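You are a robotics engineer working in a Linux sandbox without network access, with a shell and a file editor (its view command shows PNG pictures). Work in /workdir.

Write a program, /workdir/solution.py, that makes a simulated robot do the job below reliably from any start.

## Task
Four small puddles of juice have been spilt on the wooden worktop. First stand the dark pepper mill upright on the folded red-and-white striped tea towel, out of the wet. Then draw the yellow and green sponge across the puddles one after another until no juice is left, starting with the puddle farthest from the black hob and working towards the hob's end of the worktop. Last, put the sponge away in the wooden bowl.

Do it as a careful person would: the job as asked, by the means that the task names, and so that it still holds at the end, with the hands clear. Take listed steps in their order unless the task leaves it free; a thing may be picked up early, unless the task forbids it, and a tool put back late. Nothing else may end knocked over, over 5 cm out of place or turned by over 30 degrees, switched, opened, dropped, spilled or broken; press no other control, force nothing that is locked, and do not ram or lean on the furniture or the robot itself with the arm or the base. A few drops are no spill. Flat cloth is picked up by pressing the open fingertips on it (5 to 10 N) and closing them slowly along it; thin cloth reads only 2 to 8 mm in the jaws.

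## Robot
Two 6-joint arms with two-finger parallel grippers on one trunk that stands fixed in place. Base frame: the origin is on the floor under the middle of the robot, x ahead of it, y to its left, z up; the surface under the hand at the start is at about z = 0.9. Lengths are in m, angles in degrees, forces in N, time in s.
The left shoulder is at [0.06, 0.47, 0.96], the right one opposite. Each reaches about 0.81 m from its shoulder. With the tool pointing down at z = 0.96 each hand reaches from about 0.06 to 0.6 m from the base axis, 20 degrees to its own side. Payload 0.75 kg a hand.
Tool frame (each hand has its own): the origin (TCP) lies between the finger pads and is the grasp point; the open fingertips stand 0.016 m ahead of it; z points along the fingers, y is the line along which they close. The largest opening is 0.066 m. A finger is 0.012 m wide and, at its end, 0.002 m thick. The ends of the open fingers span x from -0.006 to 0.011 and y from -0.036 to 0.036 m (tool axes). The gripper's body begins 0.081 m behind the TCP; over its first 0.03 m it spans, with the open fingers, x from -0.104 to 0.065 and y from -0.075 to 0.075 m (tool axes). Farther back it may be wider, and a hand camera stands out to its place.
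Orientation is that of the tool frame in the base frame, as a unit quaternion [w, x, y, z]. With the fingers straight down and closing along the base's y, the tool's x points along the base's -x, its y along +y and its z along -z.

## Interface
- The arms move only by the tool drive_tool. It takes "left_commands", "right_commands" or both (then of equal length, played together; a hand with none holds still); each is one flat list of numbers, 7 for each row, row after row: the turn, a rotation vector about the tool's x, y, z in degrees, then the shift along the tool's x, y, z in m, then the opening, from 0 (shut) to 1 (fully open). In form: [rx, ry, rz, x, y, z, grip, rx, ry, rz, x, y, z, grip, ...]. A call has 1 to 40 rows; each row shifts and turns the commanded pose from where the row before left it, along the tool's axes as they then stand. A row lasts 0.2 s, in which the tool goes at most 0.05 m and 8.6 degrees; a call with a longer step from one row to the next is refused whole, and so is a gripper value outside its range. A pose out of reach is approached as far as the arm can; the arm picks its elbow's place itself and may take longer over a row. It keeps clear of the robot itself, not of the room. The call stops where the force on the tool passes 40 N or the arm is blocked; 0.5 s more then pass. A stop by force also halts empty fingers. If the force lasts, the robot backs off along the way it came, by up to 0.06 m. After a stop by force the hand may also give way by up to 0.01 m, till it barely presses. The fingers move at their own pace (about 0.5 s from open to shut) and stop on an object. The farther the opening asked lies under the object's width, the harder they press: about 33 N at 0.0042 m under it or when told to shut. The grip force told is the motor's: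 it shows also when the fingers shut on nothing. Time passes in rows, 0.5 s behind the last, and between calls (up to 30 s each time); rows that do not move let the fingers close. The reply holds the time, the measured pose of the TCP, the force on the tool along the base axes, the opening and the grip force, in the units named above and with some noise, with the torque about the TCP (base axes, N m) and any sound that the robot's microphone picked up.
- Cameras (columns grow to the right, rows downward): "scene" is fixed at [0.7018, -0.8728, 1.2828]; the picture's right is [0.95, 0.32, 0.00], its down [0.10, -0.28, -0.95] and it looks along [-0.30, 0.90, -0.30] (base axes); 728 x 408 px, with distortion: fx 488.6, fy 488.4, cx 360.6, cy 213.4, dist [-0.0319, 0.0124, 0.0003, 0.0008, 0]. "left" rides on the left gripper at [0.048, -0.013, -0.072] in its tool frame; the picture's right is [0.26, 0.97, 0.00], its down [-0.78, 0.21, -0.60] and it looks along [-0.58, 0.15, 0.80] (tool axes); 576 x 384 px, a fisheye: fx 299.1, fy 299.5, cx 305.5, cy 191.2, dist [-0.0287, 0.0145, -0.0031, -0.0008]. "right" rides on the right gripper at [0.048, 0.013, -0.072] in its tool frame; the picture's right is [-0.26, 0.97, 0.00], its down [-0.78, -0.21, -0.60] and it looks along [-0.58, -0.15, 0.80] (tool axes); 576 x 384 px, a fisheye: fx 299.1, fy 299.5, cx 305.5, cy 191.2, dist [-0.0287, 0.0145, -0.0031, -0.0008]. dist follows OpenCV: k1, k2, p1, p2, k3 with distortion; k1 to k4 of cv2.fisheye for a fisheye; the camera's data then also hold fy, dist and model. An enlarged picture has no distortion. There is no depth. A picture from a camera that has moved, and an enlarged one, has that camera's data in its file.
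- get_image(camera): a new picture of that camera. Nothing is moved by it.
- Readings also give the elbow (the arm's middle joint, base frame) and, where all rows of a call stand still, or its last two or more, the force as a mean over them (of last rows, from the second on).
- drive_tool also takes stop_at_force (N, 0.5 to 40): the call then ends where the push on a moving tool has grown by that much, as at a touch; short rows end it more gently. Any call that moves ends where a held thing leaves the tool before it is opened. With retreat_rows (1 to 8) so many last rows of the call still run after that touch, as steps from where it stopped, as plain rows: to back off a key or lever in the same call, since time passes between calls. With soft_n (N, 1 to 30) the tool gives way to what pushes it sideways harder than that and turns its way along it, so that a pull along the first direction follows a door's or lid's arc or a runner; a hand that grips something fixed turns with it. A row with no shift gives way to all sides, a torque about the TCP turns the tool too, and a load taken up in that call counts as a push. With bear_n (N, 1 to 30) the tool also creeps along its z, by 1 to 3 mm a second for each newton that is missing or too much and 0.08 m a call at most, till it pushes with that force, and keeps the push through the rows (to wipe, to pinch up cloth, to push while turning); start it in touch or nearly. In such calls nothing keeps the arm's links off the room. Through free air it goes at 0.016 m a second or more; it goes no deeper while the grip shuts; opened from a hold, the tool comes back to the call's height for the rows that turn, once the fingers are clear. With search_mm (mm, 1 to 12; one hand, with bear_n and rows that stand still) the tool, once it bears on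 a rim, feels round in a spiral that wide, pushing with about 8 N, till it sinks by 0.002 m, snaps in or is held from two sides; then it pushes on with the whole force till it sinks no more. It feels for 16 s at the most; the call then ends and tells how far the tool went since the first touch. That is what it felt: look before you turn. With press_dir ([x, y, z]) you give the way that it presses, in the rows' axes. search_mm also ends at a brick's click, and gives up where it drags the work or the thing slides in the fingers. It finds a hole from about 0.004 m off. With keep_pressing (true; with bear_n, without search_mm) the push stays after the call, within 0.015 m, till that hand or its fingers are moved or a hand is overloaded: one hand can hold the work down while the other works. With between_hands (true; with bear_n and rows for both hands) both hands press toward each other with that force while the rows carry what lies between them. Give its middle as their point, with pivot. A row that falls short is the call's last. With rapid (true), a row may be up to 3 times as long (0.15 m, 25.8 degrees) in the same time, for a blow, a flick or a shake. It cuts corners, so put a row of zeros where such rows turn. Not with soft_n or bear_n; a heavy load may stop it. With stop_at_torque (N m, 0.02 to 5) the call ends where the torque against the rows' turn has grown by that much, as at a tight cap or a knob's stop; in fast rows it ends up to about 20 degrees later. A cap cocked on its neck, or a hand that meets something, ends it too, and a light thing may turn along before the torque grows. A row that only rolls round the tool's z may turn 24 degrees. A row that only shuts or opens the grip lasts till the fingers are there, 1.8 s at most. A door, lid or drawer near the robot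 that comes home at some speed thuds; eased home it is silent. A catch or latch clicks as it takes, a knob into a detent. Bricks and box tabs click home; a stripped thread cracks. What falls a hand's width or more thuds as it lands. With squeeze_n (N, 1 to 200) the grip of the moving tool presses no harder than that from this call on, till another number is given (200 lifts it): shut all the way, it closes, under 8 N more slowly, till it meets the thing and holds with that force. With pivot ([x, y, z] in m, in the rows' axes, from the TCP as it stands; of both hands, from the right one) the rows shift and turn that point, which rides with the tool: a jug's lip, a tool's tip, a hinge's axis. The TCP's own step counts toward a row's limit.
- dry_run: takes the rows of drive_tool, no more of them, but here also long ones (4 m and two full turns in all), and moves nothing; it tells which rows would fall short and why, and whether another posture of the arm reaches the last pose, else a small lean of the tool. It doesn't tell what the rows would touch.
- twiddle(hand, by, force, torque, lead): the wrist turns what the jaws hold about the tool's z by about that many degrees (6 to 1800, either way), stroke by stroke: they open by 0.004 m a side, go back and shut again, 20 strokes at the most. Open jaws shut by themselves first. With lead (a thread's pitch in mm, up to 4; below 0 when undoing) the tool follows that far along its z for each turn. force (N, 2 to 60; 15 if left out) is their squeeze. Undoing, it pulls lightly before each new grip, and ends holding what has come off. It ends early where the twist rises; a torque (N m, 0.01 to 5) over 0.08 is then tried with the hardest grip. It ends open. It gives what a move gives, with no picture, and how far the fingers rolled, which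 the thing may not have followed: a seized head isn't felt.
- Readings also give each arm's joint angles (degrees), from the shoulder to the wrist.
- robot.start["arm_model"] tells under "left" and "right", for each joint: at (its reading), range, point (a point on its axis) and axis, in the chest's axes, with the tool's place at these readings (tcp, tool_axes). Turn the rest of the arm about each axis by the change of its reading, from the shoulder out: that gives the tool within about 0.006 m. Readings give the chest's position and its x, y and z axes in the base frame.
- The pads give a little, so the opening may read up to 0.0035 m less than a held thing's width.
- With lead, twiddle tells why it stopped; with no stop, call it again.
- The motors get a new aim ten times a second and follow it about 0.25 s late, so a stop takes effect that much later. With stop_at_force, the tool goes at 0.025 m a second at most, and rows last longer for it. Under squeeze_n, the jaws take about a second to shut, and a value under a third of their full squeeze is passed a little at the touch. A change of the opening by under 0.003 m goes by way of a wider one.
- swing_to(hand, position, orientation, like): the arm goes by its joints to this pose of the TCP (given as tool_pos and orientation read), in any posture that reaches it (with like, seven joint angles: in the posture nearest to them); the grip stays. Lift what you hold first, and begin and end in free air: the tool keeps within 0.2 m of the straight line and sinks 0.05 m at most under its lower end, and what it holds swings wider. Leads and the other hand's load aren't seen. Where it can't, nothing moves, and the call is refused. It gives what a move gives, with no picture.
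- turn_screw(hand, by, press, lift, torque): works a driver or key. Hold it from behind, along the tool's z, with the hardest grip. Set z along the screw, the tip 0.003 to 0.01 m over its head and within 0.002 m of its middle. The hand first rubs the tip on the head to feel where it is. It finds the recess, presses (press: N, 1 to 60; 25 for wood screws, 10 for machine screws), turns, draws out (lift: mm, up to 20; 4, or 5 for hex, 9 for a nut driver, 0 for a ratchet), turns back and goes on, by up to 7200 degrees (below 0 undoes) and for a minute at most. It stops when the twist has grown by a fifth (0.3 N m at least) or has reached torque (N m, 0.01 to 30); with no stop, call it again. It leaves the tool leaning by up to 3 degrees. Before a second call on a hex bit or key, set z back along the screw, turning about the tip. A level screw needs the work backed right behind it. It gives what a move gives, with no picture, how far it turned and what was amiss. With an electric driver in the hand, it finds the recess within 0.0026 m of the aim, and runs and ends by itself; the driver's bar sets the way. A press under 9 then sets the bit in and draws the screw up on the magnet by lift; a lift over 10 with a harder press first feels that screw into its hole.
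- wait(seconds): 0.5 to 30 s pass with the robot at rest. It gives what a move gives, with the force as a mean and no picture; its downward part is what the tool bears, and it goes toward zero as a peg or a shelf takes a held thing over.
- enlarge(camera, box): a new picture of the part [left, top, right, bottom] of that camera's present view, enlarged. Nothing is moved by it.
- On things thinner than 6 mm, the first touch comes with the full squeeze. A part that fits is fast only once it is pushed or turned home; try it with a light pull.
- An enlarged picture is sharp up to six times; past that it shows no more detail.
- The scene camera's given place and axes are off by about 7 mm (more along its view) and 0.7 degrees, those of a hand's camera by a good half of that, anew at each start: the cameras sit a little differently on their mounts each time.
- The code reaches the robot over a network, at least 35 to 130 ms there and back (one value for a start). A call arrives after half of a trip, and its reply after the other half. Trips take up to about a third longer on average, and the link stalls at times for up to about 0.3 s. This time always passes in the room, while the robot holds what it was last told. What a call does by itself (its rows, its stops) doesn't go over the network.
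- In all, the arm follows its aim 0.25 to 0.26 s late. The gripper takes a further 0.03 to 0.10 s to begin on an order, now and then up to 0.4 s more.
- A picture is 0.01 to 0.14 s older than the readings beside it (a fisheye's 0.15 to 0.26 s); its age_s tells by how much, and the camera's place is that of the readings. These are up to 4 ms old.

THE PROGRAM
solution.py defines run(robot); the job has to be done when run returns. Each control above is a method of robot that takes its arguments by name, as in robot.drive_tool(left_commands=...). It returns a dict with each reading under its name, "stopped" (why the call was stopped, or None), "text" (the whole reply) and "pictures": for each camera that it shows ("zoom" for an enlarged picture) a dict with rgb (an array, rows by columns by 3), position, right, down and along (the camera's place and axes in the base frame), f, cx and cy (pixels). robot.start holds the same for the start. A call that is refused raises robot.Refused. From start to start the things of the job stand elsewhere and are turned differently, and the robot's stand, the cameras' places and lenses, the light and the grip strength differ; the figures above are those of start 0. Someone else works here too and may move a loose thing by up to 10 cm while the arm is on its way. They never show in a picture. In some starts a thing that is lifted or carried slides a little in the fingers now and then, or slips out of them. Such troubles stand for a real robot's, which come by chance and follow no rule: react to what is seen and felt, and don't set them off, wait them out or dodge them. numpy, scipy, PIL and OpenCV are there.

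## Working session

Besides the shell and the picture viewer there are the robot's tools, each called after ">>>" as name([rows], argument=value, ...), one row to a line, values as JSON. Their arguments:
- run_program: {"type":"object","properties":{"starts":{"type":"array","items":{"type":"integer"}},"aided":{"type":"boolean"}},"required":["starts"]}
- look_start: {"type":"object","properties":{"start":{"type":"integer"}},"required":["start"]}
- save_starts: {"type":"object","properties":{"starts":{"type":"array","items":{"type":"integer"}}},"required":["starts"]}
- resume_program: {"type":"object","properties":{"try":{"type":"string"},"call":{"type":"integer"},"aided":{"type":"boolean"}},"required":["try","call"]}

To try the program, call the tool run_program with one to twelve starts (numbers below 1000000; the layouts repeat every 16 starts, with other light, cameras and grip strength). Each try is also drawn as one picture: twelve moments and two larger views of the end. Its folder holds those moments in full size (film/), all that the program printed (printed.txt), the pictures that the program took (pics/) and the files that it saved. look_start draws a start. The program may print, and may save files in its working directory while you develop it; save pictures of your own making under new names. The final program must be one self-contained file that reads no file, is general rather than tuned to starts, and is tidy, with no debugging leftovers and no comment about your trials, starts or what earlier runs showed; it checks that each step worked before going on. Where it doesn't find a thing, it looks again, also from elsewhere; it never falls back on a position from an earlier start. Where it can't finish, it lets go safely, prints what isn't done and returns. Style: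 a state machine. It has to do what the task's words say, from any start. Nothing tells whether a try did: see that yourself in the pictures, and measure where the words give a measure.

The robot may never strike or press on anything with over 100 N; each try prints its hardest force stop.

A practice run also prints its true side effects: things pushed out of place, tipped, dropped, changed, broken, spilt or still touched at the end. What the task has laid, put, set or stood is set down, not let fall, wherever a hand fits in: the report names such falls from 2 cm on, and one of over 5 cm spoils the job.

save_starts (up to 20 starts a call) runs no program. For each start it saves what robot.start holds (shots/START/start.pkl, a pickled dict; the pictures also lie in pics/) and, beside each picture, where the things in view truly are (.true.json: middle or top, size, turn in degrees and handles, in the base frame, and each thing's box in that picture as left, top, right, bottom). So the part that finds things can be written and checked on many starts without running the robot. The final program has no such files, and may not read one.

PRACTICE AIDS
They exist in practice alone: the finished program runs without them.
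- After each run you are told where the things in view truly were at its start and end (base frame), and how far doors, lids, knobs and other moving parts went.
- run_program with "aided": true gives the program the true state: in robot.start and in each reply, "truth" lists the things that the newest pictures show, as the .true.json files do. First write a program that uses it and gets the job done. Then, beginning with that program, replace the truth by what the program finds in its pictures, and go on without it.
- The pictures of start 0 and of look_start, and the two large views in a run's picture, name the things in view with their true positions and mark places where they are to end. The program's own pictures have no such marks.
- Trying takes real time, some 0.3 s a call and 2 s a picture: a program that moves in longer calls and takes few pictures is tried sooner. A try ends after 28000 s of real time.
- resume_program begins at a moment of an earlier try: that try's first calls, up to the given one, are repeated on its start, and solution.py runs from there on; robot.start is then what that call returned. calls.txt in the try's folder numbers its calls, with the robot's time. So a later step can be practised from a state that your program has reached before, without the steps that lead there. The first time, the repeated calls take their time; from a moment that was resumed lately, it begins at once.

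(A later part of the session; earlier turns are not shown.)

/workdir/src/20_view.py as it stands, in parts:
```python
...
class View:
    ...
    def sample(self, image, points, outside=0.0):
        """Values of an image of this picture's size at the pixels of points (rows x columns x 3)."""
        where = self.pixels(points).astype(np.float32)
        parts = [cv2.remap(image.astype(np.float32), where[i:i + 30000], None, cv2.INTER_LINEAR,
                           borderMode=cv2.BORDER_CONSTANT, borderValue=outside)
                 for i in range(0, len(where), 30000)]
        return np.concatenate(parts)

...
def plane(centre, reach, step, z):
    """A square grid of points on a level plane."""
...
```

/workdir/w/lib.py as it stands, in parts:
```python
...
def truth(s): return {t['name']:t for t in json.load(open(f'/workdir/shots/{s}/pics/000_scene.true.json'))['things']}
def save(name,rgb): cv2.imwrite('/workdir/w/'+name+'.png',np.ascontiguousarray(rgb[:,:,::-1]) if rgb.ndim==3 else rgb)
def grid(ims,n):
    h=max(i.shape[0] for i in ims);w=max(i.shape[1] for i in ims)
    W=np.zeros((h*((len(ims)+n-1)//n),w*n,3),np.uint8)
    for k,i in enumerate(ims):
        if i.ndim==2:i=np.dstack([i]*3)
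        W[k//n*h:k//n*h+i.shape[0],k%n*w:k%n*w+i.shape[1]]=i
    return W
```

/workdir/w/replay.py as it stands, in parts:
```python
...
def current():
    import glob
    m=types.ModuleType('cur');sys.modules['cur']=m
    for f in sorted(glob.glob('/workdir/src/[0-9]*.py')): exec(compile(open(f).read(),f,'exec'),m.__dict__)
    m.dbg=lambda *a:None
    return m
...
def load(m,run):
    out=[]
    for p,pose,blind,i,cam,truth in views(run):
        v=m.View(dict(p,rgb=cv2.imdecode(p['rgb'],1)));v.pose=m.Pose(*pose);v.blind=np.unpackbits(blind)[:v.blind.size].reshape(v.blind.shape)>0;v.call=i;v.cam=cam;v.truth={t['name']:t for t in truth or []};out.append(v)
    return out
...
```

```bash
cd /workdir && cat src/30_worktop.py src/40_arm.py
```

```text
# ---------------------------------------------------------------- the worktop's grain as a map

class Worktop:
    """A top-down mosaic of the wood grain. A picture that is laid on it gives its camera's true pose."""

    STEP = 0.0015
    PATCH = 16

    def __init__(self):
        self.points = plane(WORK_CENTRE, WORK_REACH, self.STEP, TOP)
        self.total = np.zeros(self.points.shape[:2], np.float32)
        self.count = np.zeros_like(self.total)

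    def grain(self, view):
        """The picture's grain as seen from above, evened out in contrast, and where it holds."""
        distance = np.linalg.norm(self.points - view.pose.p, axis=-1)
        sharp = distance ** 2 / max(view.pose.p[2] - TOP, 1e-3) / view.focal[0] < 0.006
        layers = np.dstack([np.log(view.green + view.blue), shrunk(view.wood(), 3)])
        shade, wood = cv2.split(view.sample(layers, self.points))
        valid = ((wood > 0.99) & sharp).astype(np.float32)

        def mean(image, sigma):
            return blur(image * valid, sigma) / (blur(valid, sigma) + 1e-6)

        detail = (mean(shade, 0.8) - mean(shade, 5)) * valid
        return np.tanh(detail / (1.5 * np.sqrt(mean(detail ** 2, 8)) + 0.0045)), valid

    def matches(self, first, second, search):
        """Places of patches of the first grain, their places in the second, and each match's weight."""
        (a, valid_a), (b, valid_b) = first, second
        half, side = self.PATCH, 2 * self.PATCH + 1
        shared = cv2.blur(valid_a * valid_b, (side, side))
        energy = cv2.boxFilter(b * b, -1, (side, side), normalize=False)
        edge, found = half + search, []
        for i, j in np.argwhere(shared[edge:-edge:half, edge:-edge:half] > 0.7) * half + edge:
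            patch = a[i - half:i + half + 1, j - half:j + half + 1]
            own = (patch * patch).sum() + 1e-6
            score = cv2.matchTemplate(b[i - edge:i + edge + 1, j - edge:j + edge + 1], patch, cv2.TM_CCORR)
            near = energy[i - search:i + search + 1, j - search:j + search + 1]
            score /= np.sqrt(own * np.maximum(0.3 * own, near))
            u, v = np.unravel_index(score.argmax(), score.shape)
            if score[u, v] < 0.55 or min(u, v) == 0 or max(u, v) == 2 * search:
                continue
            q = score[u - 1:u + 2, v - 1:v + 2]
            skew = (q[0, 2] + q[2, 0] - q[0, 0] - q[2, 2]) / 4
            curve = np.array([[2 * q[1, 1] - q[0, 1] - q[2, 1], skew], [skew, 2 * q[1, 1] - q[1, 0] - q[1, 2]]])
            if np.linalg.eigvalsh(curve)[0] < 0.003:
                continue
            fine = np.linalg.solve(curve, [(q[2, 1] - q[0, 1]) / 2, (q[1, 2] - q[1, 0]) / 2])
            if np.abs(fine).max() < 1.5:
                shift = np.append(fine + [u - search, v - search], 0) * self.STEP
                weight = np.linalg.cholesky(curve / (1.05 - q[1, 1])).T / self.STEP
                found.append((self.points[i, j], self.points[i, j] + shift, weight))
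        return found

    @staticmethod
    def adjust(poses, priors, pairs, slack):
        """Move the cameras till matched rays meet on the worktop. Returns the poses and each one's support.

        priors holds (pose, spread in m, spread in rad) for each camera, and pairs holds
        (camera, other camera, ray, other ray, weight) with the rays in the cameras' frames.
        """
        count = len(poses)
        if not pairs:
            return poses, np.zeros(count, int)
        one, two, ray_one, ray_two, weight = (np.array(column) for column in zip(*pairs))
        p, R = np.array([pose.p for pose in poses]), np.array([pose.R for pose in poses])
        prior_p, prior_R = (np.array([prior[0][k] for prior in priors]) for k in (0, 1))
        firmness = np.repeat([prior[1:] for prior in priors], 3).astype(float) ** -2
        slots = np.hstack([one[:, None] * 6 + np.arange(6), two[:, None] * 6 + np.arange(6)])

        def landing(index, rays):
            ray = np.einsum("nij,nj->ni", R[index], rays)
            ray *= ((TOP - p[index, 2]) / ray[:, 2])[:, None]
            slide = np.eye(3)[:2] - (ray[:, :2] / ray[:, 2:])[:, :, None] * UP
            swing = np.cross(np.eye(3), ray[:, None]).transpose(0, 2, 1)
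            return (p[index] + ray)[:, :2], np.concatenate([slide, slide @ swing], 2)

        for widening in np.maximum(1, np.linspace(4, -1.5, 15)):
            (a, slope_a), (b, slope_b) = landing(one, ray_one), landing(two, ray_two)
            miss = np.einsum("nij,nj->ni", weight, a - b)
            size = np.linalg.norm(miss, axis=1)
            trust = (1 + (size / (slack * widening)) ** 2) ** -2 / slack ** 2
            slope = weight @ np.concatenate([slope_a, -slope_b], 2)
            normal = np.diag(firmness)
            pull = firmness * np.hstack([p - prior_p, turn_of(R @ prior_R.transpose(0, 2, 1))]).ravel()
            np.add.at(normal, (slots[:, :, None], slots[:, None]), np.einsum("n,nki,nkj->nij", trust, slope, slope))
            np.add.at(pull, slots, np.einsum("n,nki,nk->ni", trust, slope, miss))
            step = -np.linalg.solve(normal, pull).reshape(count, 6)
            p, R = p + step[:, :3], turn(step[:, 3:]) @ R
        good = size < 0.6
        support = np.bincount(np.r_[one[good], two[good]], minlength=count)
        return [Pose(*pose) for pose in zip(p, R)], support

    def join(self, views):
        """Make the poses of overlapping views agree with one another. Returns each view's support."""
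        priors = [(view.given, 0.008, 0.06 if view.fisheye else 0.012) for view in views]
        for search, slack in ((30, 3.0), (14, 1.2), (5, 0.5)):
            grains = [self.grain(view) for view in views]
            pairs = [(i, j, views[i].pose.local(a), views[j].pose.local(b), weight)
                     for i, j in combinations(range(len(views)), 2)
                     for a, b, weight in self.matches(grains[i], grains[j], search)]
            poses, support = self.adjust([view.pose for view in views], priors, pairs, slack)
            for view, pose in zip(views, poses):
                view.pose = pose
        return support

    def add(self, view):
        grain, valid = self.grain(view)
        self.total += grain
        self.count += valid

    def locate(self, view):
        """Correct a view's roughly known pose against the mosaic. Returns whether that worked."""
        mosaic = self.total / np.maximum(self.count, 1), (self.count > 0).astype(np.float32)
        above, guess = Pose(UP * (TOP + 1), np.eye(3)), view.pose
        priors = [(guess, 0.003, 0.012), (above, 1e-7, 1e-7)]
        for search, slack in ((10, 1.0), (4, 0.4)):
            pairs = [(0, 1, view.pose.local(a), above.local(b), weight)
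                     for a, b, weight in self.matches(self.grain(view), mosaic, search)]
            (view.pose, _), support = self.adjust([view.pose, above], priors, pairs, slack)
        found = support[0] >= max(12, 0.6 * len(pairs))
        if not found:
            view.pose = guess
        return found


# ---------------------------------------------------------------- arms

class Arm:
    """One arm, driven in true poses: its reading errors are calibrated and its friction is led."""

    TIPS = np.array([[0.0095, -0.0328, 0.016], [0.0095, 0.0328, 0.016]])  # corners the camera sees
    ERROR_SPREAD = np.array([0.02, 0.006, 0.006, 0.06, 0.02, 0.015] + [0.005] * 3 + [0.007] * 3)

    def __init__(self, robot, name):
        self.robot, self.name = robot, name
        self.side = 1 if name == "left" else -1
        self.chain = Chain(robot.start["arm_model"][name], np.array(robot.start["chest position"]))
        self.note(robot.start)
        self.given_mount = self.reading.inverse() @ View(robot.start["pictures"][name]).given
        self.errors = np.zeros(12)      # joint offsets, then shift and turn of the camera on its mount
        self.drift = np.zeros(3)        # what the last picture showed beyond them
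        self.samples = []               # (pose read, its posture, the camera's true pose)
        self.tip_rays = self.fingers = self.rim = None
        self.grip, self.load = 1.0, 0.0
        self.restart()

    def note(self, reply):
        w, x, y, z = reply[self.name + "_orientation"]
        self.reading = Pose(np.array(reply[self.name + "_tool_pos"]), Rotation.from_quat([x, y, z, w]).as_matrix())
        self.gap = reply[self.name + "_finger_gap"]
        self.joints = reply[self.name + "_joint angles"]

    def restart(self):
        self.command = self.aim = self.reading
        self.lag = np.zeros(6)

    def anchor(self):
        """Make the commanded pose a known one, since the rows of drive_tool only add to it."""
        x, y, z, w = Rotation.from_matrix(self.reading.R).as_quat().tolist()
        self.restart()
        self.note(self.robot.swing_to(hand=self.name, position=self.reading.p.tolist(),
                                      orientation=[w, x, y, z], like=self.joints))

    # -- calibration

    def mount(self, errors):
        return Pose(self.given_mount.p + errors[6:9], turn(errors[9:]) @ self.given_mount.R)

    def true(self, reading):
        return self.chain.bent(reading, self.errors[:6]).shifted(self.drift)

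    def as_read(self, pose):
        return self.chain.bent(pose.shifted(-self.drift), -self.errors[:6])

    @property
    def pose(self):
        return self.true(self.reading)

    def learn_fingers(self, views):
        """Find the open fingers, which stay dark in all pictures, and the corners of their tips."""
        light = blur(np.max([view.rgb.max(2) for view in views], 0), 0.6)
        self.fingers = grown(light < 0.55 * np.percentile(light, 90), 3)
        self.rim = grown(light < 12, 6) & ~np.logical_or.reduce(blobs(self.fingers, 15000)[:2] or [False])
        fine, rays = cv2.resize(light, None, fx=4, fy=4), []
        for tip in self.TIPS:
            u, v = views[0].lens(self.given_mount.local(tip)).astype(int)
            window = fine[4 * (v - 40):4 * (v + 45), 4 * (u - 45):4 * (u + 45)]
            rows, columns = np.nonzero(blobs(window < np.percentile(window, [4, 90]).mean(), 1)[0])
            best = np.argmax(-0.6 * np.sign(tip[1]) * columns - rows)
            rays.append([u - 45.375 + columns[best] / 4, v - 40.375 + rows[best] / 4])
        self.tip_rays = views[0].lens, np.array(rays)

    def add_sample(self, view):
        reading = view.given @ self.given_mount.inverse()
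        self.samples.append((reading, self.chain.posture(reading), view))

    def misfit(self, errors, placed=lambda pose: pose):
        """How badly these errors explain the cameras' true poses and the fingertips' pixels."""
        mount = self.mount(errors)
        lens, tips = self.tip_rays
        parts = [errors / self.ERROR_SPREAD, (lens(mount.local(self.TIPS)) - tips).ravel() / 1.2]
        for reading, posture, view in self.samples:
            model, seen = self.chain.bent(reading, errors[:6], posture) @ mount, placed(view.pose)
            parts += [(seen.p - model.p) / 0.001, turn_of(seen.R @ model.R.T) / 0.003]
        return np.concatenate(parts)

    def snap(self):
        """A picture from this hand, posed by the calibration."""
        view = View(self.robot.get_image(camera=self.name)["pictures"][self.name])
        view.pose = self.true(view.given @ self.given_mount.inverse()) @ self.mount(self.errors)
        if self.fingers is not None:
            view.blind = self.fingers
        return view

    def look(self, worktop):
        """A picture from this hand, posed by the wood grain where it can be; that renews the calibration."""
        view = self.snap()
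        if worktop.locate(view):
            self.add_sample(view)
            self.errors = least_squares(self.misfit, self.errors, loss="soft_l1", max_nfev=4).x
            model = self.chain.bent(self.samples[-1][0], self.errors[:6]) @ self.mount(self.errors)
            self.drift = view.pose.p - model.p
        return view

    # -- motion

    def trailing(self, posture, pose, direction, share=1.0):
        """How far the joints rest from their commands (rad) after turning in these directions."""
        _, axes, pivots = posture
        out = np.cross(axes[1], UP)
        elbow, wrist, tool = (np.array([pivots[2], pivots[3], pose.p]) - pivots[0]) @ out
        weight = 0.5 * elbow + 0.5 * wrist + (0.3 + 2.0 * self.load) * tool
        sag = np.array([0, 0.35 + 2.0 * weight, 0.54 + self.load, 0, self.load, 0])
        friction = np.array([0.2, 0.35 + 1.8 * weight, 0.6, 0.4, 0.35, 0.35])
        return np.radians(sag - direction * friction * share)

    def send(self, commands, **options):
        """Drive through commanded poses. Returns whether nothing stopped the arm."""
        rows, last = [], self.command
        for command in commands:
            distance, angle = last.apart(command)
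            count = int(max(distance / 0.048, angle / 8.2)) + 1
            for part in [last.toward(command, (i + 1) / count) for i in range(count)]:
                step = last.inverse() @ part
                rows.append([*np.degrees(turn_of(step.R)).tolist(), *step.p.tolist(), float(self.grip)])
                last = part
        self.command = last
        for first in range(0, len(rows), 40):
            flat = [number for row in rows[first:first + 40] for number in row]
            reply = self.robot.drive_tool(**{self.name + "_commands": flat}, **options)
            self.note(reply)
            if reply["stopped"] or "out of reach" in reply["text"]:
                self.anchor()
                return False
        return True

    def follow(self, path, pause=0, **options):
        """Drive through true poses, one a row, leading each joint by what it will trail."""
        angles, commands = self.chain.posture(self.aim)[0], []
        for pose in path:
            self.aim = self.as_read(pose)
            posture = self.chain.posture(self.aim)
            step, angles = posture[0] - angles, posture[0]
            moving = np.clip(np.abs(step) / np.radians(0.12), 0, 1)
            self.lag += moving * (self.trailing(posture, self.aim, np.sign(step)) - self.lag)
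            commands.append(self.chain.bent(self.aim, -self.lag, posture))
        return self.send(commands + commands[-1:] * pause, **options)

    def move(self, *poses, speed=0.12, pause=0, **options):
        """Go through these poses in straight lines, easing into and out of each."""
        path, last = [], self.true(self.aim)
        for pose in poses:
            distance, angle = last.apart(pose)
            count = int(max(distance, angle * 0.004) / (speed * ROW_TIME)) + 2
            shares = np.arange(1, count + 1) / count
            path += [last.toward(pose, s - 0.09 * np.sin(2 * np.pi * s)) for s in shares]
            last = pose
        return self.follow(path, pause, **options)

    def settle(self, pose, within=(0.003, 0.001, 0.003), rounds=6):
        """In free air, correct the hand till it is this near the pose (along, across, up)."""
        frame = np.array([np.cross(pose.R[:, 1], UP), pose.R[:, 1], UP])
        for _ in range(rounds):
            if np.all(np.abs(frame @ (self.pose.p - pose.p)) <= within):
                return True
            self.aim = self.as_read(pose)
            posture, now = self.chain.posture(self.aim), self.chain.posture(self.reading)[0]
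            short, self.lag = posture[0] - now, now - self.chain.posture(self.command)[0]
            edge = self.trailing(posture, self.aim, np.sign(short), 0.8)
            stuck = (np.abs(short) > np.radians(0.05)) & (short * (self.lag - edge) > 0)
            self.lag[stuck] = edge[stuck]
            self.send([self.chain.bent(self.aim, -self.lag, posture)] * 2)
        return bool(np.all(np.abs(frame @ (self.pose.p - pose.p)) <= within))

    def set_grip(self, opening, **options):
        self.grip = opening / OPENING
        self.send([self.command] * 4, **options)


def calibrate(arms, worktop, views, others):
    """Fit both arms' errors to overlapping pictures, and lay those down as the worktop's map."""
    for arm in arms:
        arm.learn_fingers(views[arm])
        for view in views[arm]:
            view.blind = arm.fingers
    everything = [view for arm in arms for view in views[arm]] + others
    joined = [view for view, support in zip(everything, worktop.join(everything)) if support >= 30]
    for arm in arms:
        arm.samples = []
        for view in views[arm]:
            if view in joined:
                arm.add_sample(view)
    if min(len(arm.samples) for arm in arms) < 3:
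        return False

    def placing(x):
        """The joined pictures may still lie shifted, turned and scaled on the worktop as a whole."""
        middle, R = at_height(WORK_CENTRE, TOP), turn(x[2] * UP)
        return lambda pose: Pose(middle + [x[0], x[1], 0] + (1 + x[3]) * R @ (pose.p - middle), R @ pose.R)

    def misfit(x):
        return np.concatenate([arm.misfit(errors, placing(x)) for arm, errors in zip(arms, x[4:].reshape(-1, 12))])

    fit = least_squares(misfit, np.zeros(4 + 12 * len(arms)), loss="soft_l1", x_scale=0.01).x
    for arm, errors in zip(arms, fit[4:].reshape(-1, 12)):
        arm.errors = errors
    for view in joined:
        view.pose = placing(fit)(view.pose)
        worktop.add(view)
    return True
```

```bash
cd /workdir && cat src/50_find.py w/job_survey.py w/dev_tail.py w/build.sh w/replay.py w/t_find.py w/lib.py
```

```text
# ---------------------------------------------------------------- finding things

def ramp(value, low, high):
    return np.clip((value - low) / (high - low), 0, 1)


def darkness(view):
    red, green, _ = view.tones
    return ramp(np.maximum(red, green - 0.2), -0.5, -1.9)


def greenness(view):
    red, green, _ = view.tones
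    return ramp(green - red, 0.3, 0.75)


def brownness(view):
    red, green, blue = view.tones
    return ramp(red - blue, 0.1, 0.7) * ramp(green - red, 0.15, 0.0) * ramp(red, -1.0, -0.6)


def redness(view):
    red, green, _ = view.tones
    return ramp(red - green, 0.4, 0.8) * ramp(red, -1.5, -1.0)


def stack(*layers):
    """Corners of a convex body made of level rounded rectangles: (length, width, corner radius, height)."""
    arc = np.radians(np.arange(0, 360, 10) + 5)
    rim = np.stack([np.cos(arc), np.sin(arc)], -1)
    return np.concatenate([np.c_[np.sign(rim) * [a / 2 - r, b / 2 - r] + r * rim, np.full(len(arc), z)]
                           for a, b, r, z in layers])


def round_stack(*layers):
    return stack(*[(2 * r, 2 * r, r, z) for r, z in layers])


class Shape(NamedTuple):
    """The part of a thing that is looked for: its corners and its colour. It may have a long axis."""
    corners: np.ndarray
    colour: Callable
    oblong: bool = False


class Sighting(NamedTuple):
    p: np.ndarray       # the middle of its foot
    yaw: float          # the heading of its long axis
    quality: float

    @property
    def pose(self):
        return Pose(self.p, turn(np.radians(self.yaw) * UP))


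MILL_HEAD = Shape(round_stack((0.0303, 0.084), (0.0303, 0.128), (0.028, 0.130)), darkness)
SPONGE_PAD = Shape(stack((0.090, 0.060, 0.008, 0.026), (0.090, 0.060, 0.008, 0.032)), greenness, True)
BOWL = Shape(round_stack((0.035, 0.0), (0.055, 0.015), (0.068, 0.038), (0.074, 0.061)), brownness)


def outline(corners, eye, count=72):
    """Points evenly along a convex body's outline as seen from eye, and the outward normals there."""
    along = unit(corners.mean(0) - eye)
    right = unit(np.cross(along, UP + [1e-3, 0, 0]))
    seen = (corners - eye) @ np.array([right, np.cross(along, right), along]).T
    flat = seen[:, :2] / np.maximum(seen[:, 2:], 1e-3)
    hull = cv2.convexHull(flat.astype(np.float32), returnPoints=False).ravel()
    hull = np.append(hull, hull[0])
    length = np.append(0, np.cumsum(np.linalg.norm(np.diff(flat[hull], axis=0), axis=1)))
    marks = (np.arange(count) + 0.5) * length[-1] / count
    edge = np.searchsorted(length, marks) - 1
    a, b = corners[hull[edge]], corners[hull[edge + 1]]
    points = a + (b - a) * ((marks - length[edge]) / (length[edge + 1] - length[edge]))[:, None]
    normals = unit(np.cross(b - a, points - eye))
    return points, normals * np.sign(((points - corners.mean(0)) * normals).sum(1))[:, None]


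def edges_near(view, image, points, normals, reach):
    """How far out along each normal the image drops, whether it does so, and whether that can be seen."""
    offsets = np.linspace(-1.5 * reach, 1.5 * reach, 31)
    line = points[:, None] + offsets[:, None] * normals[:, None]
    profile = view.sample(image, line)
    drop = profile[:, :-4] - profile[:, 4:]
    peak = np.argmax(drop * (1 - 0.3 * (offsets[2:-2] / reach) ** 2), 1)[:, None]
    weight = np.maximum(drop, 0) ** 2 * (np.abs(np.arange(27) - peak) <= 4) + 1e-12
    found = profile[:, :12].max(1) - profile[:, -12:].min(1) > 0.25
    seen = view.sees(line)[:, 4:-4].all(1)
    return (weight @ offsets[2:-2]) / weight.sum(1), found & seen & (drop.max(1) > 0.08), seen


def fit_outline(shape, views, images, guess):
    """Slide and turn a shape on its level till its outline lies on the pictures' edges."""
    for reach in (0.014, 0.009, 0.006, 0.004, 0.004):
        rows, fill, total = [], [], 0
        for view, image in zip(views, images):
            corners = guess.pose.place(shape.corners)
            pixel = np.linalg.norm(corners.mean(0) - view.pose.p) / view.focal[0]
            points, normals = outline(corners, view.pose.p)
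            shift, found, seen = edges_near(view, image, points, normals, max(reach, 3 * pixel))
            swing = (np.cross(UP, points - guess.p) * normals).sum(1) * shape.oblong
            rows.append(np.c_[normals[:, :2], swing, shift][found] / (0.0006 + pixel))
            inner = (0.7 * points + 0.3 * corners.mean(0))[seen][None]
            fill += list(view.sample(image, inner)[0]) if seen.any() else []
            total += seen.sum()
        rows = np.concatenate(rows)
        if len(rows) < 20:
            return guess._replace(quality=0.0)
        step = np.zeros(3)
        for softness in (400 * reach, 200 * reach, 150 * reach):
            weight = 1 / (1 + ((rows[:, 3] - rows[:, :3] @ step) / softness) ** 2)
            normal = rows[:, :3].T * weight @ rows[:, :3] + np.diag([100.0, 100.0, 0.3]) ** 2
            step = np.linalg.solve(normal, rows[:, :3].T * weight @ rows[:, 3])
        matched = (np.abs(rows[:, 3] - rows[:, :3] @ step) < 1.5).sum()
        guess = Sighting(guess.p + [step[0], step[1], 0], guess.yaw + np.degrees(step[2]),
                         float(matched / max(total, 50) * np.mean(fill)))
    return guess


def find(shape, views, centre=WORK_CENTRE, reach=WORK_REACH, base=TOP, least=0.45):
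    """The best place for a shape that stands on the level base, or None."""
    images = [shape.colour(view) for view in views]
    grid = plane(centre, reach, 0.006, base)
    middle = shape.corners.mean(0)
    radius = np.abs(shape.corners[:, 1]).max()
    core = [middle + 0.6 * radius * level(angle) for angle in range(0, 360, 60)]
    ring = [middle + 1.9 * radius * level(angle) for angle in range(0, 360, 45)]
    score, seen = np.zeros(grid.shape[:2]), np.zeros(grid.shape[:2])
    for view, image in zip(views, images):
        layers = np.dstack([image * ~view.blind, ~view.blind])
        inside, outside = (np.mean([view.sample(layers, grid + p) for p in part], 0) for part in (core, ring))
        score += inside[..., 0] - 0.6 * outside[..., 0] * inside[..., 1]
        seen += inside[..., 1]
    score /= seen + 0.4
    peaks = (score >= cv2.dilate(score, disc(4))) & (score > 0.15)
    places = grid[peaks][np.argsort(-score[peaks])][:6]
    fits = [fit_outline(shape, views, images, Sighting(place, yaw, 0.0))
            for place in places for yaw in ((0, 45, 90, 135) if shape.oblong else (0,))]
    best = max(fits, key=lambda fit: fit.quality, default=None)
    return best if best and best.quality >= least else None


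SURVEY = [((0.40, 0.42, 1.15), 5, 10), ((0.43, 0.22, 1.13), -15, 15), ((0.42, 0.05, 1.07), -25, 27), ((0.35, -0.03, 1.08), -70, 35)]
def run(robot):
    arms = [Arm(robot, "left"), Arm(robot, "right")]
    top = Worktop()
    park = {a: Pose.aimed((0.26, a.side * 0.52, 1.17), 0, 10) for a in arms}
    for a in arms:
        a.anchor(); a.move(park[a], speed=0.2)
    scene = View(robot.get_image(camera="scene")["pictures"]["scene"])
    views = {}
    for a in arms:
        views[a] = []
        for (x, y, z), h, t in SURVEY:
            P = Pose.aimed((x, a.side * y, z), a.side * h, t)
            a.move(P, pause=2); views[a].append(a.snap()); dbg(a.name, a.chain.stretch(P), (a.pose.p - P.p) * 1000)
        a.move(park[a], speed=0.2)
    t = _time.process_time()
    dbg(calibrate(arms, top, views, [scene]), _time.process_time() - t)
    for a in arms: dbg(a.name, np.degrees(a.errors[:6]), a.errors[6:9] * 1000, np.degrees(a.errors[9:]), np.abs(a.misfit(a.errors)[12:]).max())
    T = {t["name"]: np.array(t["centre"]) for t in robot.start["truth"]}
    def look(a, P):
        a.move(P); e = a.pose.p - P.p; n = len(_LOG); ok = a.settle(P); n = len(_LOG) - n; before = a.pose; k = len(a.samples)
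        a.look(top); dbg(a.name, "move err", (e * 1000).round(1), "settled", ok, n, "located", len(a.samples) > k, "jump", ((a.pose.p - before.p) * 1000).round(1), (a.drift * 1000).round(1))
    L, R = arms
    m = T["pepper mill"]; h = heading_of(m - L.chain.shoulder)
    look(L, Pose.aimed(at_height(m - 0.13 * level(h), 1.12), h, 25))
    look(L, Pose.aimed(at_height(m - 0.13 * level(h), 1.04), h, 45))
    look(L, Pose.aimed(at_height(m - 0.07 * level(h), 0.99), h, 55))
    look(L, Pose.aimed(at_height(m - 0.13 * level(h), 1.1), h, 45))
    L.move(park[L], speed=0.2)
    s = T["sponge"]; h = heading_of(s - R.chain.shoulder); D = span(s, R.chain.shoulder)
    look(R, Pose.aimed(at_height(s - max(0.1, D - 0.62) * level(h), 1.06), h, 40))
    look(R, Pose.aimed(at_height(s - max(0.05, D - 0.69) * level(h), 0.98), h, 50))
    b = T["wooden bowl"]; h = heading_of(b - R.chain.shoulder)
    R.move(Pose.aimed(at_height(R.pose.p - 0.05 * level(h), 1.07), h, 40))
    look(R, Pose.aimed(at_height(b - 0.1 * level(h), 1.09), h, 20))

# ---- development harness
import pickle as _pickle, time as _time, traceback as _tb
_LOG = []
_NOTES = []
def dbg(*a):
    _NOTES.append(f"[{sum(1 for _ in _LOG)}] " + " ".join(str(np.round(x, 4)) if isinstance(x, (np.ndarray, float)) else str(x) for x in a))
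def _pack(r):
    r = dict(r)
    r["pictures"] = {k: dict(v, rgb=cv2.imencode(".png", v["rgb"])[1]) for k, v in r.get("pictures", {}).items()}
    return r
class _Spy:
    def __init__(self, robot):
        self._r = robot; self.start = robot.start; self.Refused = robot.Refused; self.truth = None
    def __getattr__(self, name):
        def call(**k):
            r = getattr(self._r, name)(**k)
            _LOG.append((name, k, _pack(r)))
            if r.get("truth"): self.truth = {t["name"]: t for t in r["truth"]}
            if r.get("stopped"): dbg("STOPPED", r["stopped"])
            return r
        return call
_run = run
def run(robot):
    t = _time.process_time()
    try:
        _run(_Spy(robot))
    except Exception:
        dbg(_tb.format_exc()); print("CRASH", _tb.format_exc()[-400:])
    dbg("cpu", _time.process_time() - t)
    _pickle.dump(dict(start=_pack(robot.start), log=_LOG), open("log.pkl", "wb"))
    open("notes.txt", "w").write("\n".join(_NOTES) + "\n")
#!/bin/bash
# build.sh JOBFILE : development build;  build.sh final : the clean program
cd /workdir
if [ "$1" = final ]; then cat src/[0-9]*.py | grep -v '^ *dbg(' > solution.py
elif [ -z "$1" ]; then cat src/[0-9]*.py w/dev_tail.py > solution.py
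else cat src/[0-5]*.py "$1" w/dev_tail.py > solution.py; fi
python3 -m py_compile solution.py
import pickle,cv2,sys,types,numpy as np
def unpack(r):
    r=dict(r);r['pictures']={k:dict(v,rgb=cv2.imdecode(v['rgb'],1)) for k,v in r.get('pictures',{}).items()};return r
class Done(BaseException): pass
class Replay:
    class Refused(Exception): pass
    def __init__(s,run):
        D=pickle.load(open(f'/workdir/runs/{run}/log.pkl','rb'));s.start=unpack(D['start']);s.log=D['log'];s.i=0;s.truth=None
    def __getattr__(s,name):
        def call(**k):
            if s.i>=len(s.log) or s.log[s.i][0]!=name: raise Done(f'{s.i} {name}')
            s.i+=1;return unpack(s.log[s.i-1][2])
        return call
def module(path):
    m=types.ModuleType('sol');sys.modules['sol']=m;exec(compile(open(path).read(),path,'exec'),m.__dict__);return m
def current():
    import glob
    m=types.ModuleType('cur');sys.modules['cur']=m
    for f in sorted(glob.glob('/workdir/src/[0-9]*.py')): exec(compile(open(f).read(),f,'exec'),m.__dict__)
    m.dbg=lambda *a:None
    return m
def views(run):
    """all views of a run, posed as the run posed them (cached)"""
    import os
    f=f'/workdir/runs/{run}/views.pkl'
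    if not os.path.exists(f):
        m=module(f'/workdir/runs/{run}/solution.py');V=[];init=m.View.__init__;r=Replay(run)
        def spy(s,p): init(s,p);V.append((s,p,r.i))
        m.View.__init__=spy
        try: m._run(r)
        except Done as e: print('diverged',e)
        except Exception as e: print('exc',repr(e))
        pickle.dump([(dict(p,rgb=cv2.imencode('.png',p['rgb'])[1]),tuple(v.pose),np.packbits(v.blind),i,r.log[i-1][1].get('camera'),r.log[i-1][2].get('truth')) for v,p,i in V if i>0],open(f,'wb'))
    return pickle.load(open(f,'rb'))
def load(m,run):
    out=[]
    for p,pose,blind,i,cam,truth in views(run):
        v=m.View(dict(p,rgb=cv2.imdecode(p['rgb'],1)));v.pose=m.Pose(*pose);v.blind=np.unpackbits(blind)[:v.blind.size].reshape(v.blind.shape)>0;v.call=i;v.cam=cam;v.truth={t['name']:t for t in truth or []};out.append(v)
    return out
if __name__=='__main__':
    for r in sys.argv[1:]: views(r)
from lib import *
import replay,sys,time
m=replay.current();ims=[]
np.set_printoptions(precision=1,suppress=True)
def draw(v,shape,f):
    pts,n=m.outline(f.pose.place(shape.corners),v.pose.p);uv=v.pixels(pts);c=uv.mean(0).astype(int);R=int(max(np.abs(uv-c).max()*1.3,20))
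    M=np.array([[1,0,R-c[0]],[0,1,R-c[1]]],float)*100/R
    a=cv2.warpAffine(v.rgb,M,(200,200));b=cv2.warpAffine(np.dstack([shape.colour(v)*255]*3).astype(np.uint8),M,(200,200))
    for q in uv@M[:,:2].T+M[:,2]:
        for im in (a,b): cv2.circle(im,(int(q[0]*8),int(q[1]*8)),8,(0,200,255),-1,cv2.LINE_AA,3)
    return [a,b]
for run in sys.argv[1:]:
    V=replay.load(m,run);T={}
    for v in V:T.update(v.truth)
    for name,shape,idx in (('pepper mill',m.MILL_HEAD,(9,10,11,12)),('sponge',m.SPONGE_PAD,(13,14)),('wooden bowl',m.BOWL,(15,))):
        c=np.array(T[name]['centre']);t=time.time()
        f=m.find(shape,V[:9],least=0);print(run,name,'survey',(f.p-c)[:2]*1000,round(f.yaw,1),round(f.quality,2),round(time.time()-t,1))
        for i in (0,)+idx:
            g=m.find(shape,V[i:i+1],c,0.13,least=0);print('     ',i,(g.p-c)[:2]*1000,round(g.yaw%180,1),round(g.quality,2))
            if i in(9,11,13,14,15) or i==0 and name[0]=='w':ims+=draw(V[i],shape,g)
save('a',grid(ims[:24],8))
import numpy as np, cv2, pickle, json
from scipy.spatial.transform import Rotation as Rot
class Cam:
    def __init__(s,d):
        s.rgb=d.get('rgb'); s.p=np.array(d['position'],float)
        M=np.array([d['right'],d['down'],d['along']],float).T
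        u,_,v=np.linalg.svd(M); s.R=u@v
        s.f=np.array([d['f'],d.get('fy',d['f'])]); s.c=np.array([d['cx'],d['cy']]); s.model=d.get('model'); s.k=np.array(d.get('dist',[0]*5),float)
    def proj(s,P):
        return s.projc((np.asarray(P,float)-s.p)@s.R)
    def projc(s,q):
        if s.model=='fisheye':
            r=np.hypot(q[...,0],q[...,1]); t=np.arctan2(r,q[...,2]); k=s.k
            td=t*(1+k[0]*t**2+k[1]*t**4+k[2]*t**6+k[3]*t**8)
            xy=q[...,:2]*(td/np.maximum(r,1e-12))[...,None]
            xy=np.where((t>1.4)[...,None],1e3,xy)
        else:
            z=np.maximum(q[...,2],1e-6); x=q[...,0]/z;y=q[...,1]/z; r2=np.minimum(x*x+y*y,2);k=s.k
            g=1+k[0]*r2+k[1]*r2*r2+k[4]*r2**3
            xy=np.stack([x*g+2*k[2]*x*y+k[3]*(r2+2*x*x),y*g+k[2]*(r2+2*y*y)+2*k[3]*x*y],-1)
        return xy*s.f+s.c
    def rayc(s,uv):
        d=(np.asarray(uv,float)-s.c)/s.f
        if s.model=='fisheye':
            td=np.linalg.norm(d,axis=-1);t=td.copy();k=s.k
            for _ in range(8): t=td/(1+k[0]*t**2+k[1]*t**4+k[2]*t**6+k[3]*t**8)
            return np.concatenate([d*(np.sin(t)/np.maximum(td,1e-12))[...,None],np.cos(t)[...,None]],-1)
        x=d.copy()
        for _ in range(8):
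            q=np.concatenate([x,np.ones(x.shape[:-1]+(1,))],-1); x=x+d-(s.projc(q)-s.c)/s.f
        q=np.concatenate([x,np.ones(x.shape[:-1]+(1,))],-1); return q/np.linalg.norm(q,axis=-1,keepdims=True)
    def ray(s,uv): return s.rayc(uv)@s.R.T
    def hit(s,uv,z):
        r=s.ray(uv); return s.p+r*((z-s.p[2])/r[...,2])[...,None]
    def ortho(s,x0,x1,y0,y1,res,z=0.9):
        X,Y=np.meshgrid(np.arange(x1,x0,-res),np.arange(y1,y0,-res),indexing='ij')
        uv=s.proj(np.stack([X,Y,np.full_like(X,z)],-1)).astype(np.float32)
        return cv2.remap(s.rgb,uv[...,0],uv[...,1],cv2.INTER_LINEAR)
def load(path):
    d=json.load(open(path+'.json')); d['rgb']=cv2.imread(path+'.png')[:,:,::-1].copy(); return d
def start(s): return pickle.load(open(f'/workdir/shots/{s}/start.pkl','rb'))
def truth(s): return {t['name']:t for t in json.load(open(f'/workdir/shots/{s}/pics/000_scene.true.json'))['things']}
def save(name,rgb): cv2.imwrite('/workdir/w/'+name+'.png',np.ascontiguousarray(rgb[:,:,::-1]) if rgb.ndim==3 else rgb)
def grid(ims,n):
    h=max(i.shape[0] for i in ims);w=max(i.shape[1] for i in ims)
    W=np.zeros((h*((len(ims)+n-1)//n),w*n,3),np.uint8)
    for k,i in enumerate(ims):
        if i.ndim==2:i=np.dstack([i]*3)
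        W[k//n*h:k//n*h+i.shape[0],k%n*w:k%n*w+i.shape[1]]=i
    return W
```

View /workdir/start0/pics/000_scene.png

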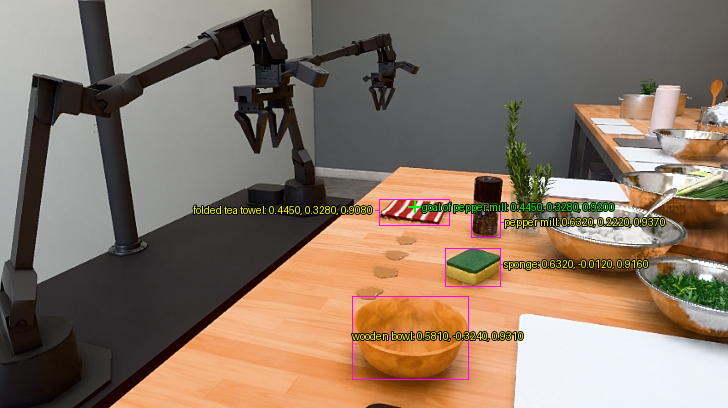

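```bash
cd /workdir/w && cat > t.py <<'E'
from lib import *
import replay
m=replay.current()
V=replay.load(m,'007_start0')
save('a',grid([cv2.resize(v.rgb,(432,288),interpolation=cv2.INTER_AREA) for v in V],4))
for s in range(16):
    T=truth(s)
    print(s,*[f"{k[:7]} {np.round(T[k]['centre'][:2],3)} {T[k].get('turn',T[k].get('yaw'))}" for k in T if any(w in k for w in('mill','towel','sponge','wooden bowl'))])
print(json.dumps(truth(0))[:3000])
E
python3 t.py; cat ../runs/007_start0/notes.txt
```

```text
0 pepper  [0.632 0.222] -40.0 folded  [0.445 0.328] -1.0 sponge [ 0.632 -0.012] None wooden  [ 0.581 -0.324] -74.0
1 pepper  [0.632 0.172] -40.0 folded  [0.466 0.298] -144.0 sponge [ 0.607 -0.064] None wooden  [ 0.625 -0.279] 102.0
2 pepper  [0.582 0.272] -40.0 folded  [0.314 0.436] 119.0 sponge [0.534 0.118] None wooden  [ 0.508 -0.27 ] 150.0
3 pepper  [0.582 0.122] -40.0 folded  [0.386 0.285] -151.0 sponge [ 0.581 -0.177] None wooden  [ 0.566 -0.352] -98.0 head of [0.582 0.122] None
4 pepper  [0.582 0.272] -40.0 folded  [0.395 0.482] 166.0 sponge [ 0.596 -0.048] None wooden  [ 0.572 -0.246] -86.0
5 pepper  [0.582 0.222] -40.0 folded  [0.403 0.397] 19.0 sponge [0.551 0.038] None wooden  [ 0.509 -0.316] 139.0
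6 pepper  [0.632 0.172] -40.0 folded  [0.355 0.323] -15.0 sponge [0.64  0.052] None wooden  [ 0.618 -0.358] -89.0
7 pepper  [0.582 0.222] -40.0 folded  [0.423 0.383] 159.0 sponge [ 0.577 -0.051] None wooden  [ 0.585 -0.23 ] -90.0
8 pepper  [0.582 0.122] -40.0 folded  [0.401 0.2  ] 118.0 sponge [ 0.622 -0.183] None wooden  [ 0.575 -0.37 ] -173.0
9 pepper  [0.582 0.122] -40.0 folded  [0.409 0.296] 23.0 sponge [ 0.563 -0.11 ] None wooden  [ 0.471 -0.399] -3.0
10 pepper  [0.582 0.222] -40.0 folded  [0.335 0.4  ] -99.0 sponge [ 0.541 -0.086] None wooden  [ 0.489 -0.314] 101.0
11 pepper  [0.582 0.272] -40.0 folded  [0.357 0.408] -158.0 sponge [0.618 0.003] None wooden  [ 0.584 -0.244] -89.0 head of [0.582 0.272] None
12 pepper  [0.582 0.222] -40.0 folded  [0.38  0.301] 75.0 sponge [0.63  0.003] None wooden  [ 0.564 -0.306] -41.0
13 pepper  [0.632 0.272] -40.0 folded  [0.385 0.37 ] -49.0 sponge [0.617 0.036] None wooden  [ 0.635 -0.222] -81.0
14 pepper  [0.582 0.122] -40.0 folded  [0.369 0.316] -127.0 sponge [ 0.592 -0.08 ] None wooden  [ 0.576 -0.303] -13.0 head of [0.582 0.122] None top of  [0.582 0.122] -40.0
15 pepper  [0.582 0.122] -40.0 folded  [0.395 0.262] 123.0 sponge [ 0.571 -0.17 ] None wooden  [ 0.485 -0.428] 175.0 head of [0.582 0.122] None
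{"pepper mill": {"name": "pepper mill", "centre": [0.632, 0.222, 0.937], "size": [0.06, 0.06, 0.074], "yaw": -40.0, "tilt": 0, "foot_top_z": [0.9, 0.974], "box": [471, 206, 500, 237]}, "folded tea towel": {"name": "folded tea towel", "centre": [0.445, 0.328, 0.908], "size": [0.158, 0.164, 0.017], "yaw": -1.0, "tilt": 0, "foot_top_z": [0.899, 0.917], "box": [379, 199, 449, 225]}, "sponge": {"name": "sponge", "centre": [0.632, -0.012, 0.916], "corners": [[0.678, 0.016, 0.903], [0.624, 0.041, 0.917], [0.586, -0.04, 0.929], [0.64, -0.065, 0.917]], "top_z": 0.932, "box": [445, 248, 500, 286]}, "wooden bowl": {"name": "wooden bowl", "centre": [0.581, -0.324, 0.931], "size": [0.15, 0.146, 0.062], "yaw": -74.0, "tilt": 0, "foot_top_z": [0.9, 0.962], "box": [352, 296, 468, 379]}}
[7] left 0.4957 [1.3 0.1 2.7]
[9] left 0.5387 [ 2.4 -0.7  1.1]
[11] left 0.553 [ 0.4 -0.5  0.2]
[13] left 0.5452 [ 0.4 -2.4  1.1]
[16] right 0.4957 [ 1.  -0.5  2.8]
[18] right 0.5387 [0.7 0.4 2.5]
[20] right 0.553 [0.5 1.  0.4]
[22] right 0.5452 [-0.3  1.7  1.5]
[23] True 12.0593
[23] left [ 1.0673  0.0997 -0.0809 -3.4128  0.4683  0.3119] [ 3.2667 -4.6869 -7.4037] [ 0.1263 -0.1429 -0.0425] 1.5246
[23] right [ 0.6914  0.0654  0.041  -1.1643  0.1968 -0.2934] [2.5197 2.3804 3.9922] [ 0.0443 -0.0755  0.019 ] 1.7387
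[25] left move err [1.4 0.2 1.4] settled True 0 located True jump [-0.5 -0.7  0.7] [-0.4 -0.5  0.6]
[27] left move err [ 0.1 -0.1  1.4] settled True 0 located True jump [ 0.  -0.   0.8] [-0.2 -0.4  1.1]
[29] left move err [ 0.6 -0.1  1.4] settled True 0 located True jump [-0.8 -0.1  0.2] [-0.7 -0.4  1. ]
[31] left move err [0.  0.9 1.7] settled True 0 located True jump [ 0.7 -0.1 -0.8] [ 0.  -0.4  0.2]
[38] right move err [-0.6  1.9  0.6] settled True 4 located True jump [-0.9 -1.8  0.7] [-1.1 -1.4  0.6]
[46] right move err [-0.5  0.9 -0.3] settled False 6 located True jump [ 1.3 -2.1  0.6] [-0.3 -2.8  1. ]
[49] right move err [-0.3  0.4 -0. ] settled True 0 located True jump [-0.1  4.   0.1] [-0.4  1.   0.8]
[49] cpu 16.471
```

View /workdir/w/a.png

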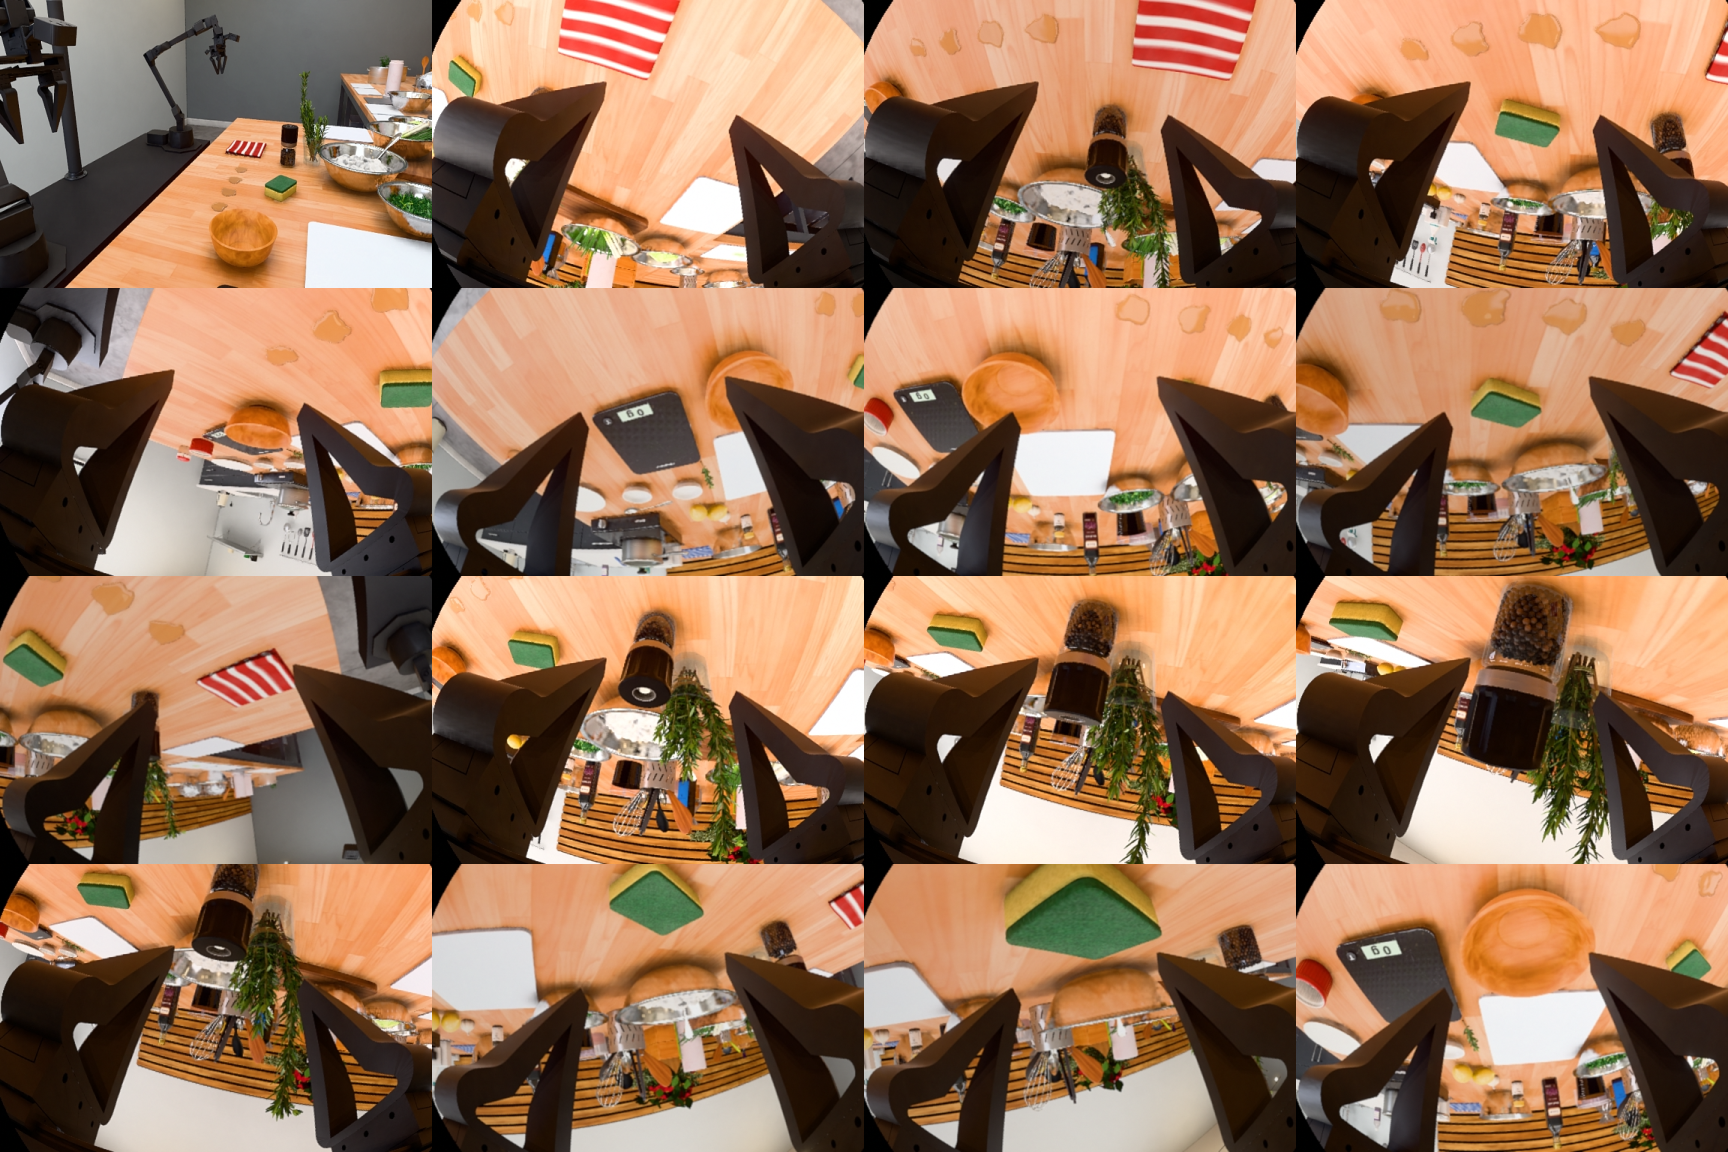

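```bash
cd /workdir/w && cat > t.py <<'E'
from lib import *
import replay
m=replay.current();ims=[]
for run in ('007_start0','007_start1','007_start6'):
    V=replay.load(m,run)
    G=m.plane((0.47,0.02),(0.075,0.22),0.001,0.901)
    for i in (0,2,3,4,6,7,8):
        v=V[i]
        ims.append((v.sample(v.rgb*~v.blind[...,None],G)).astype(np.uint8).transpose(1,0,2).copy())
save('a',grid(ims,11))
E
python3 t.py
```

```text
(no output)
```

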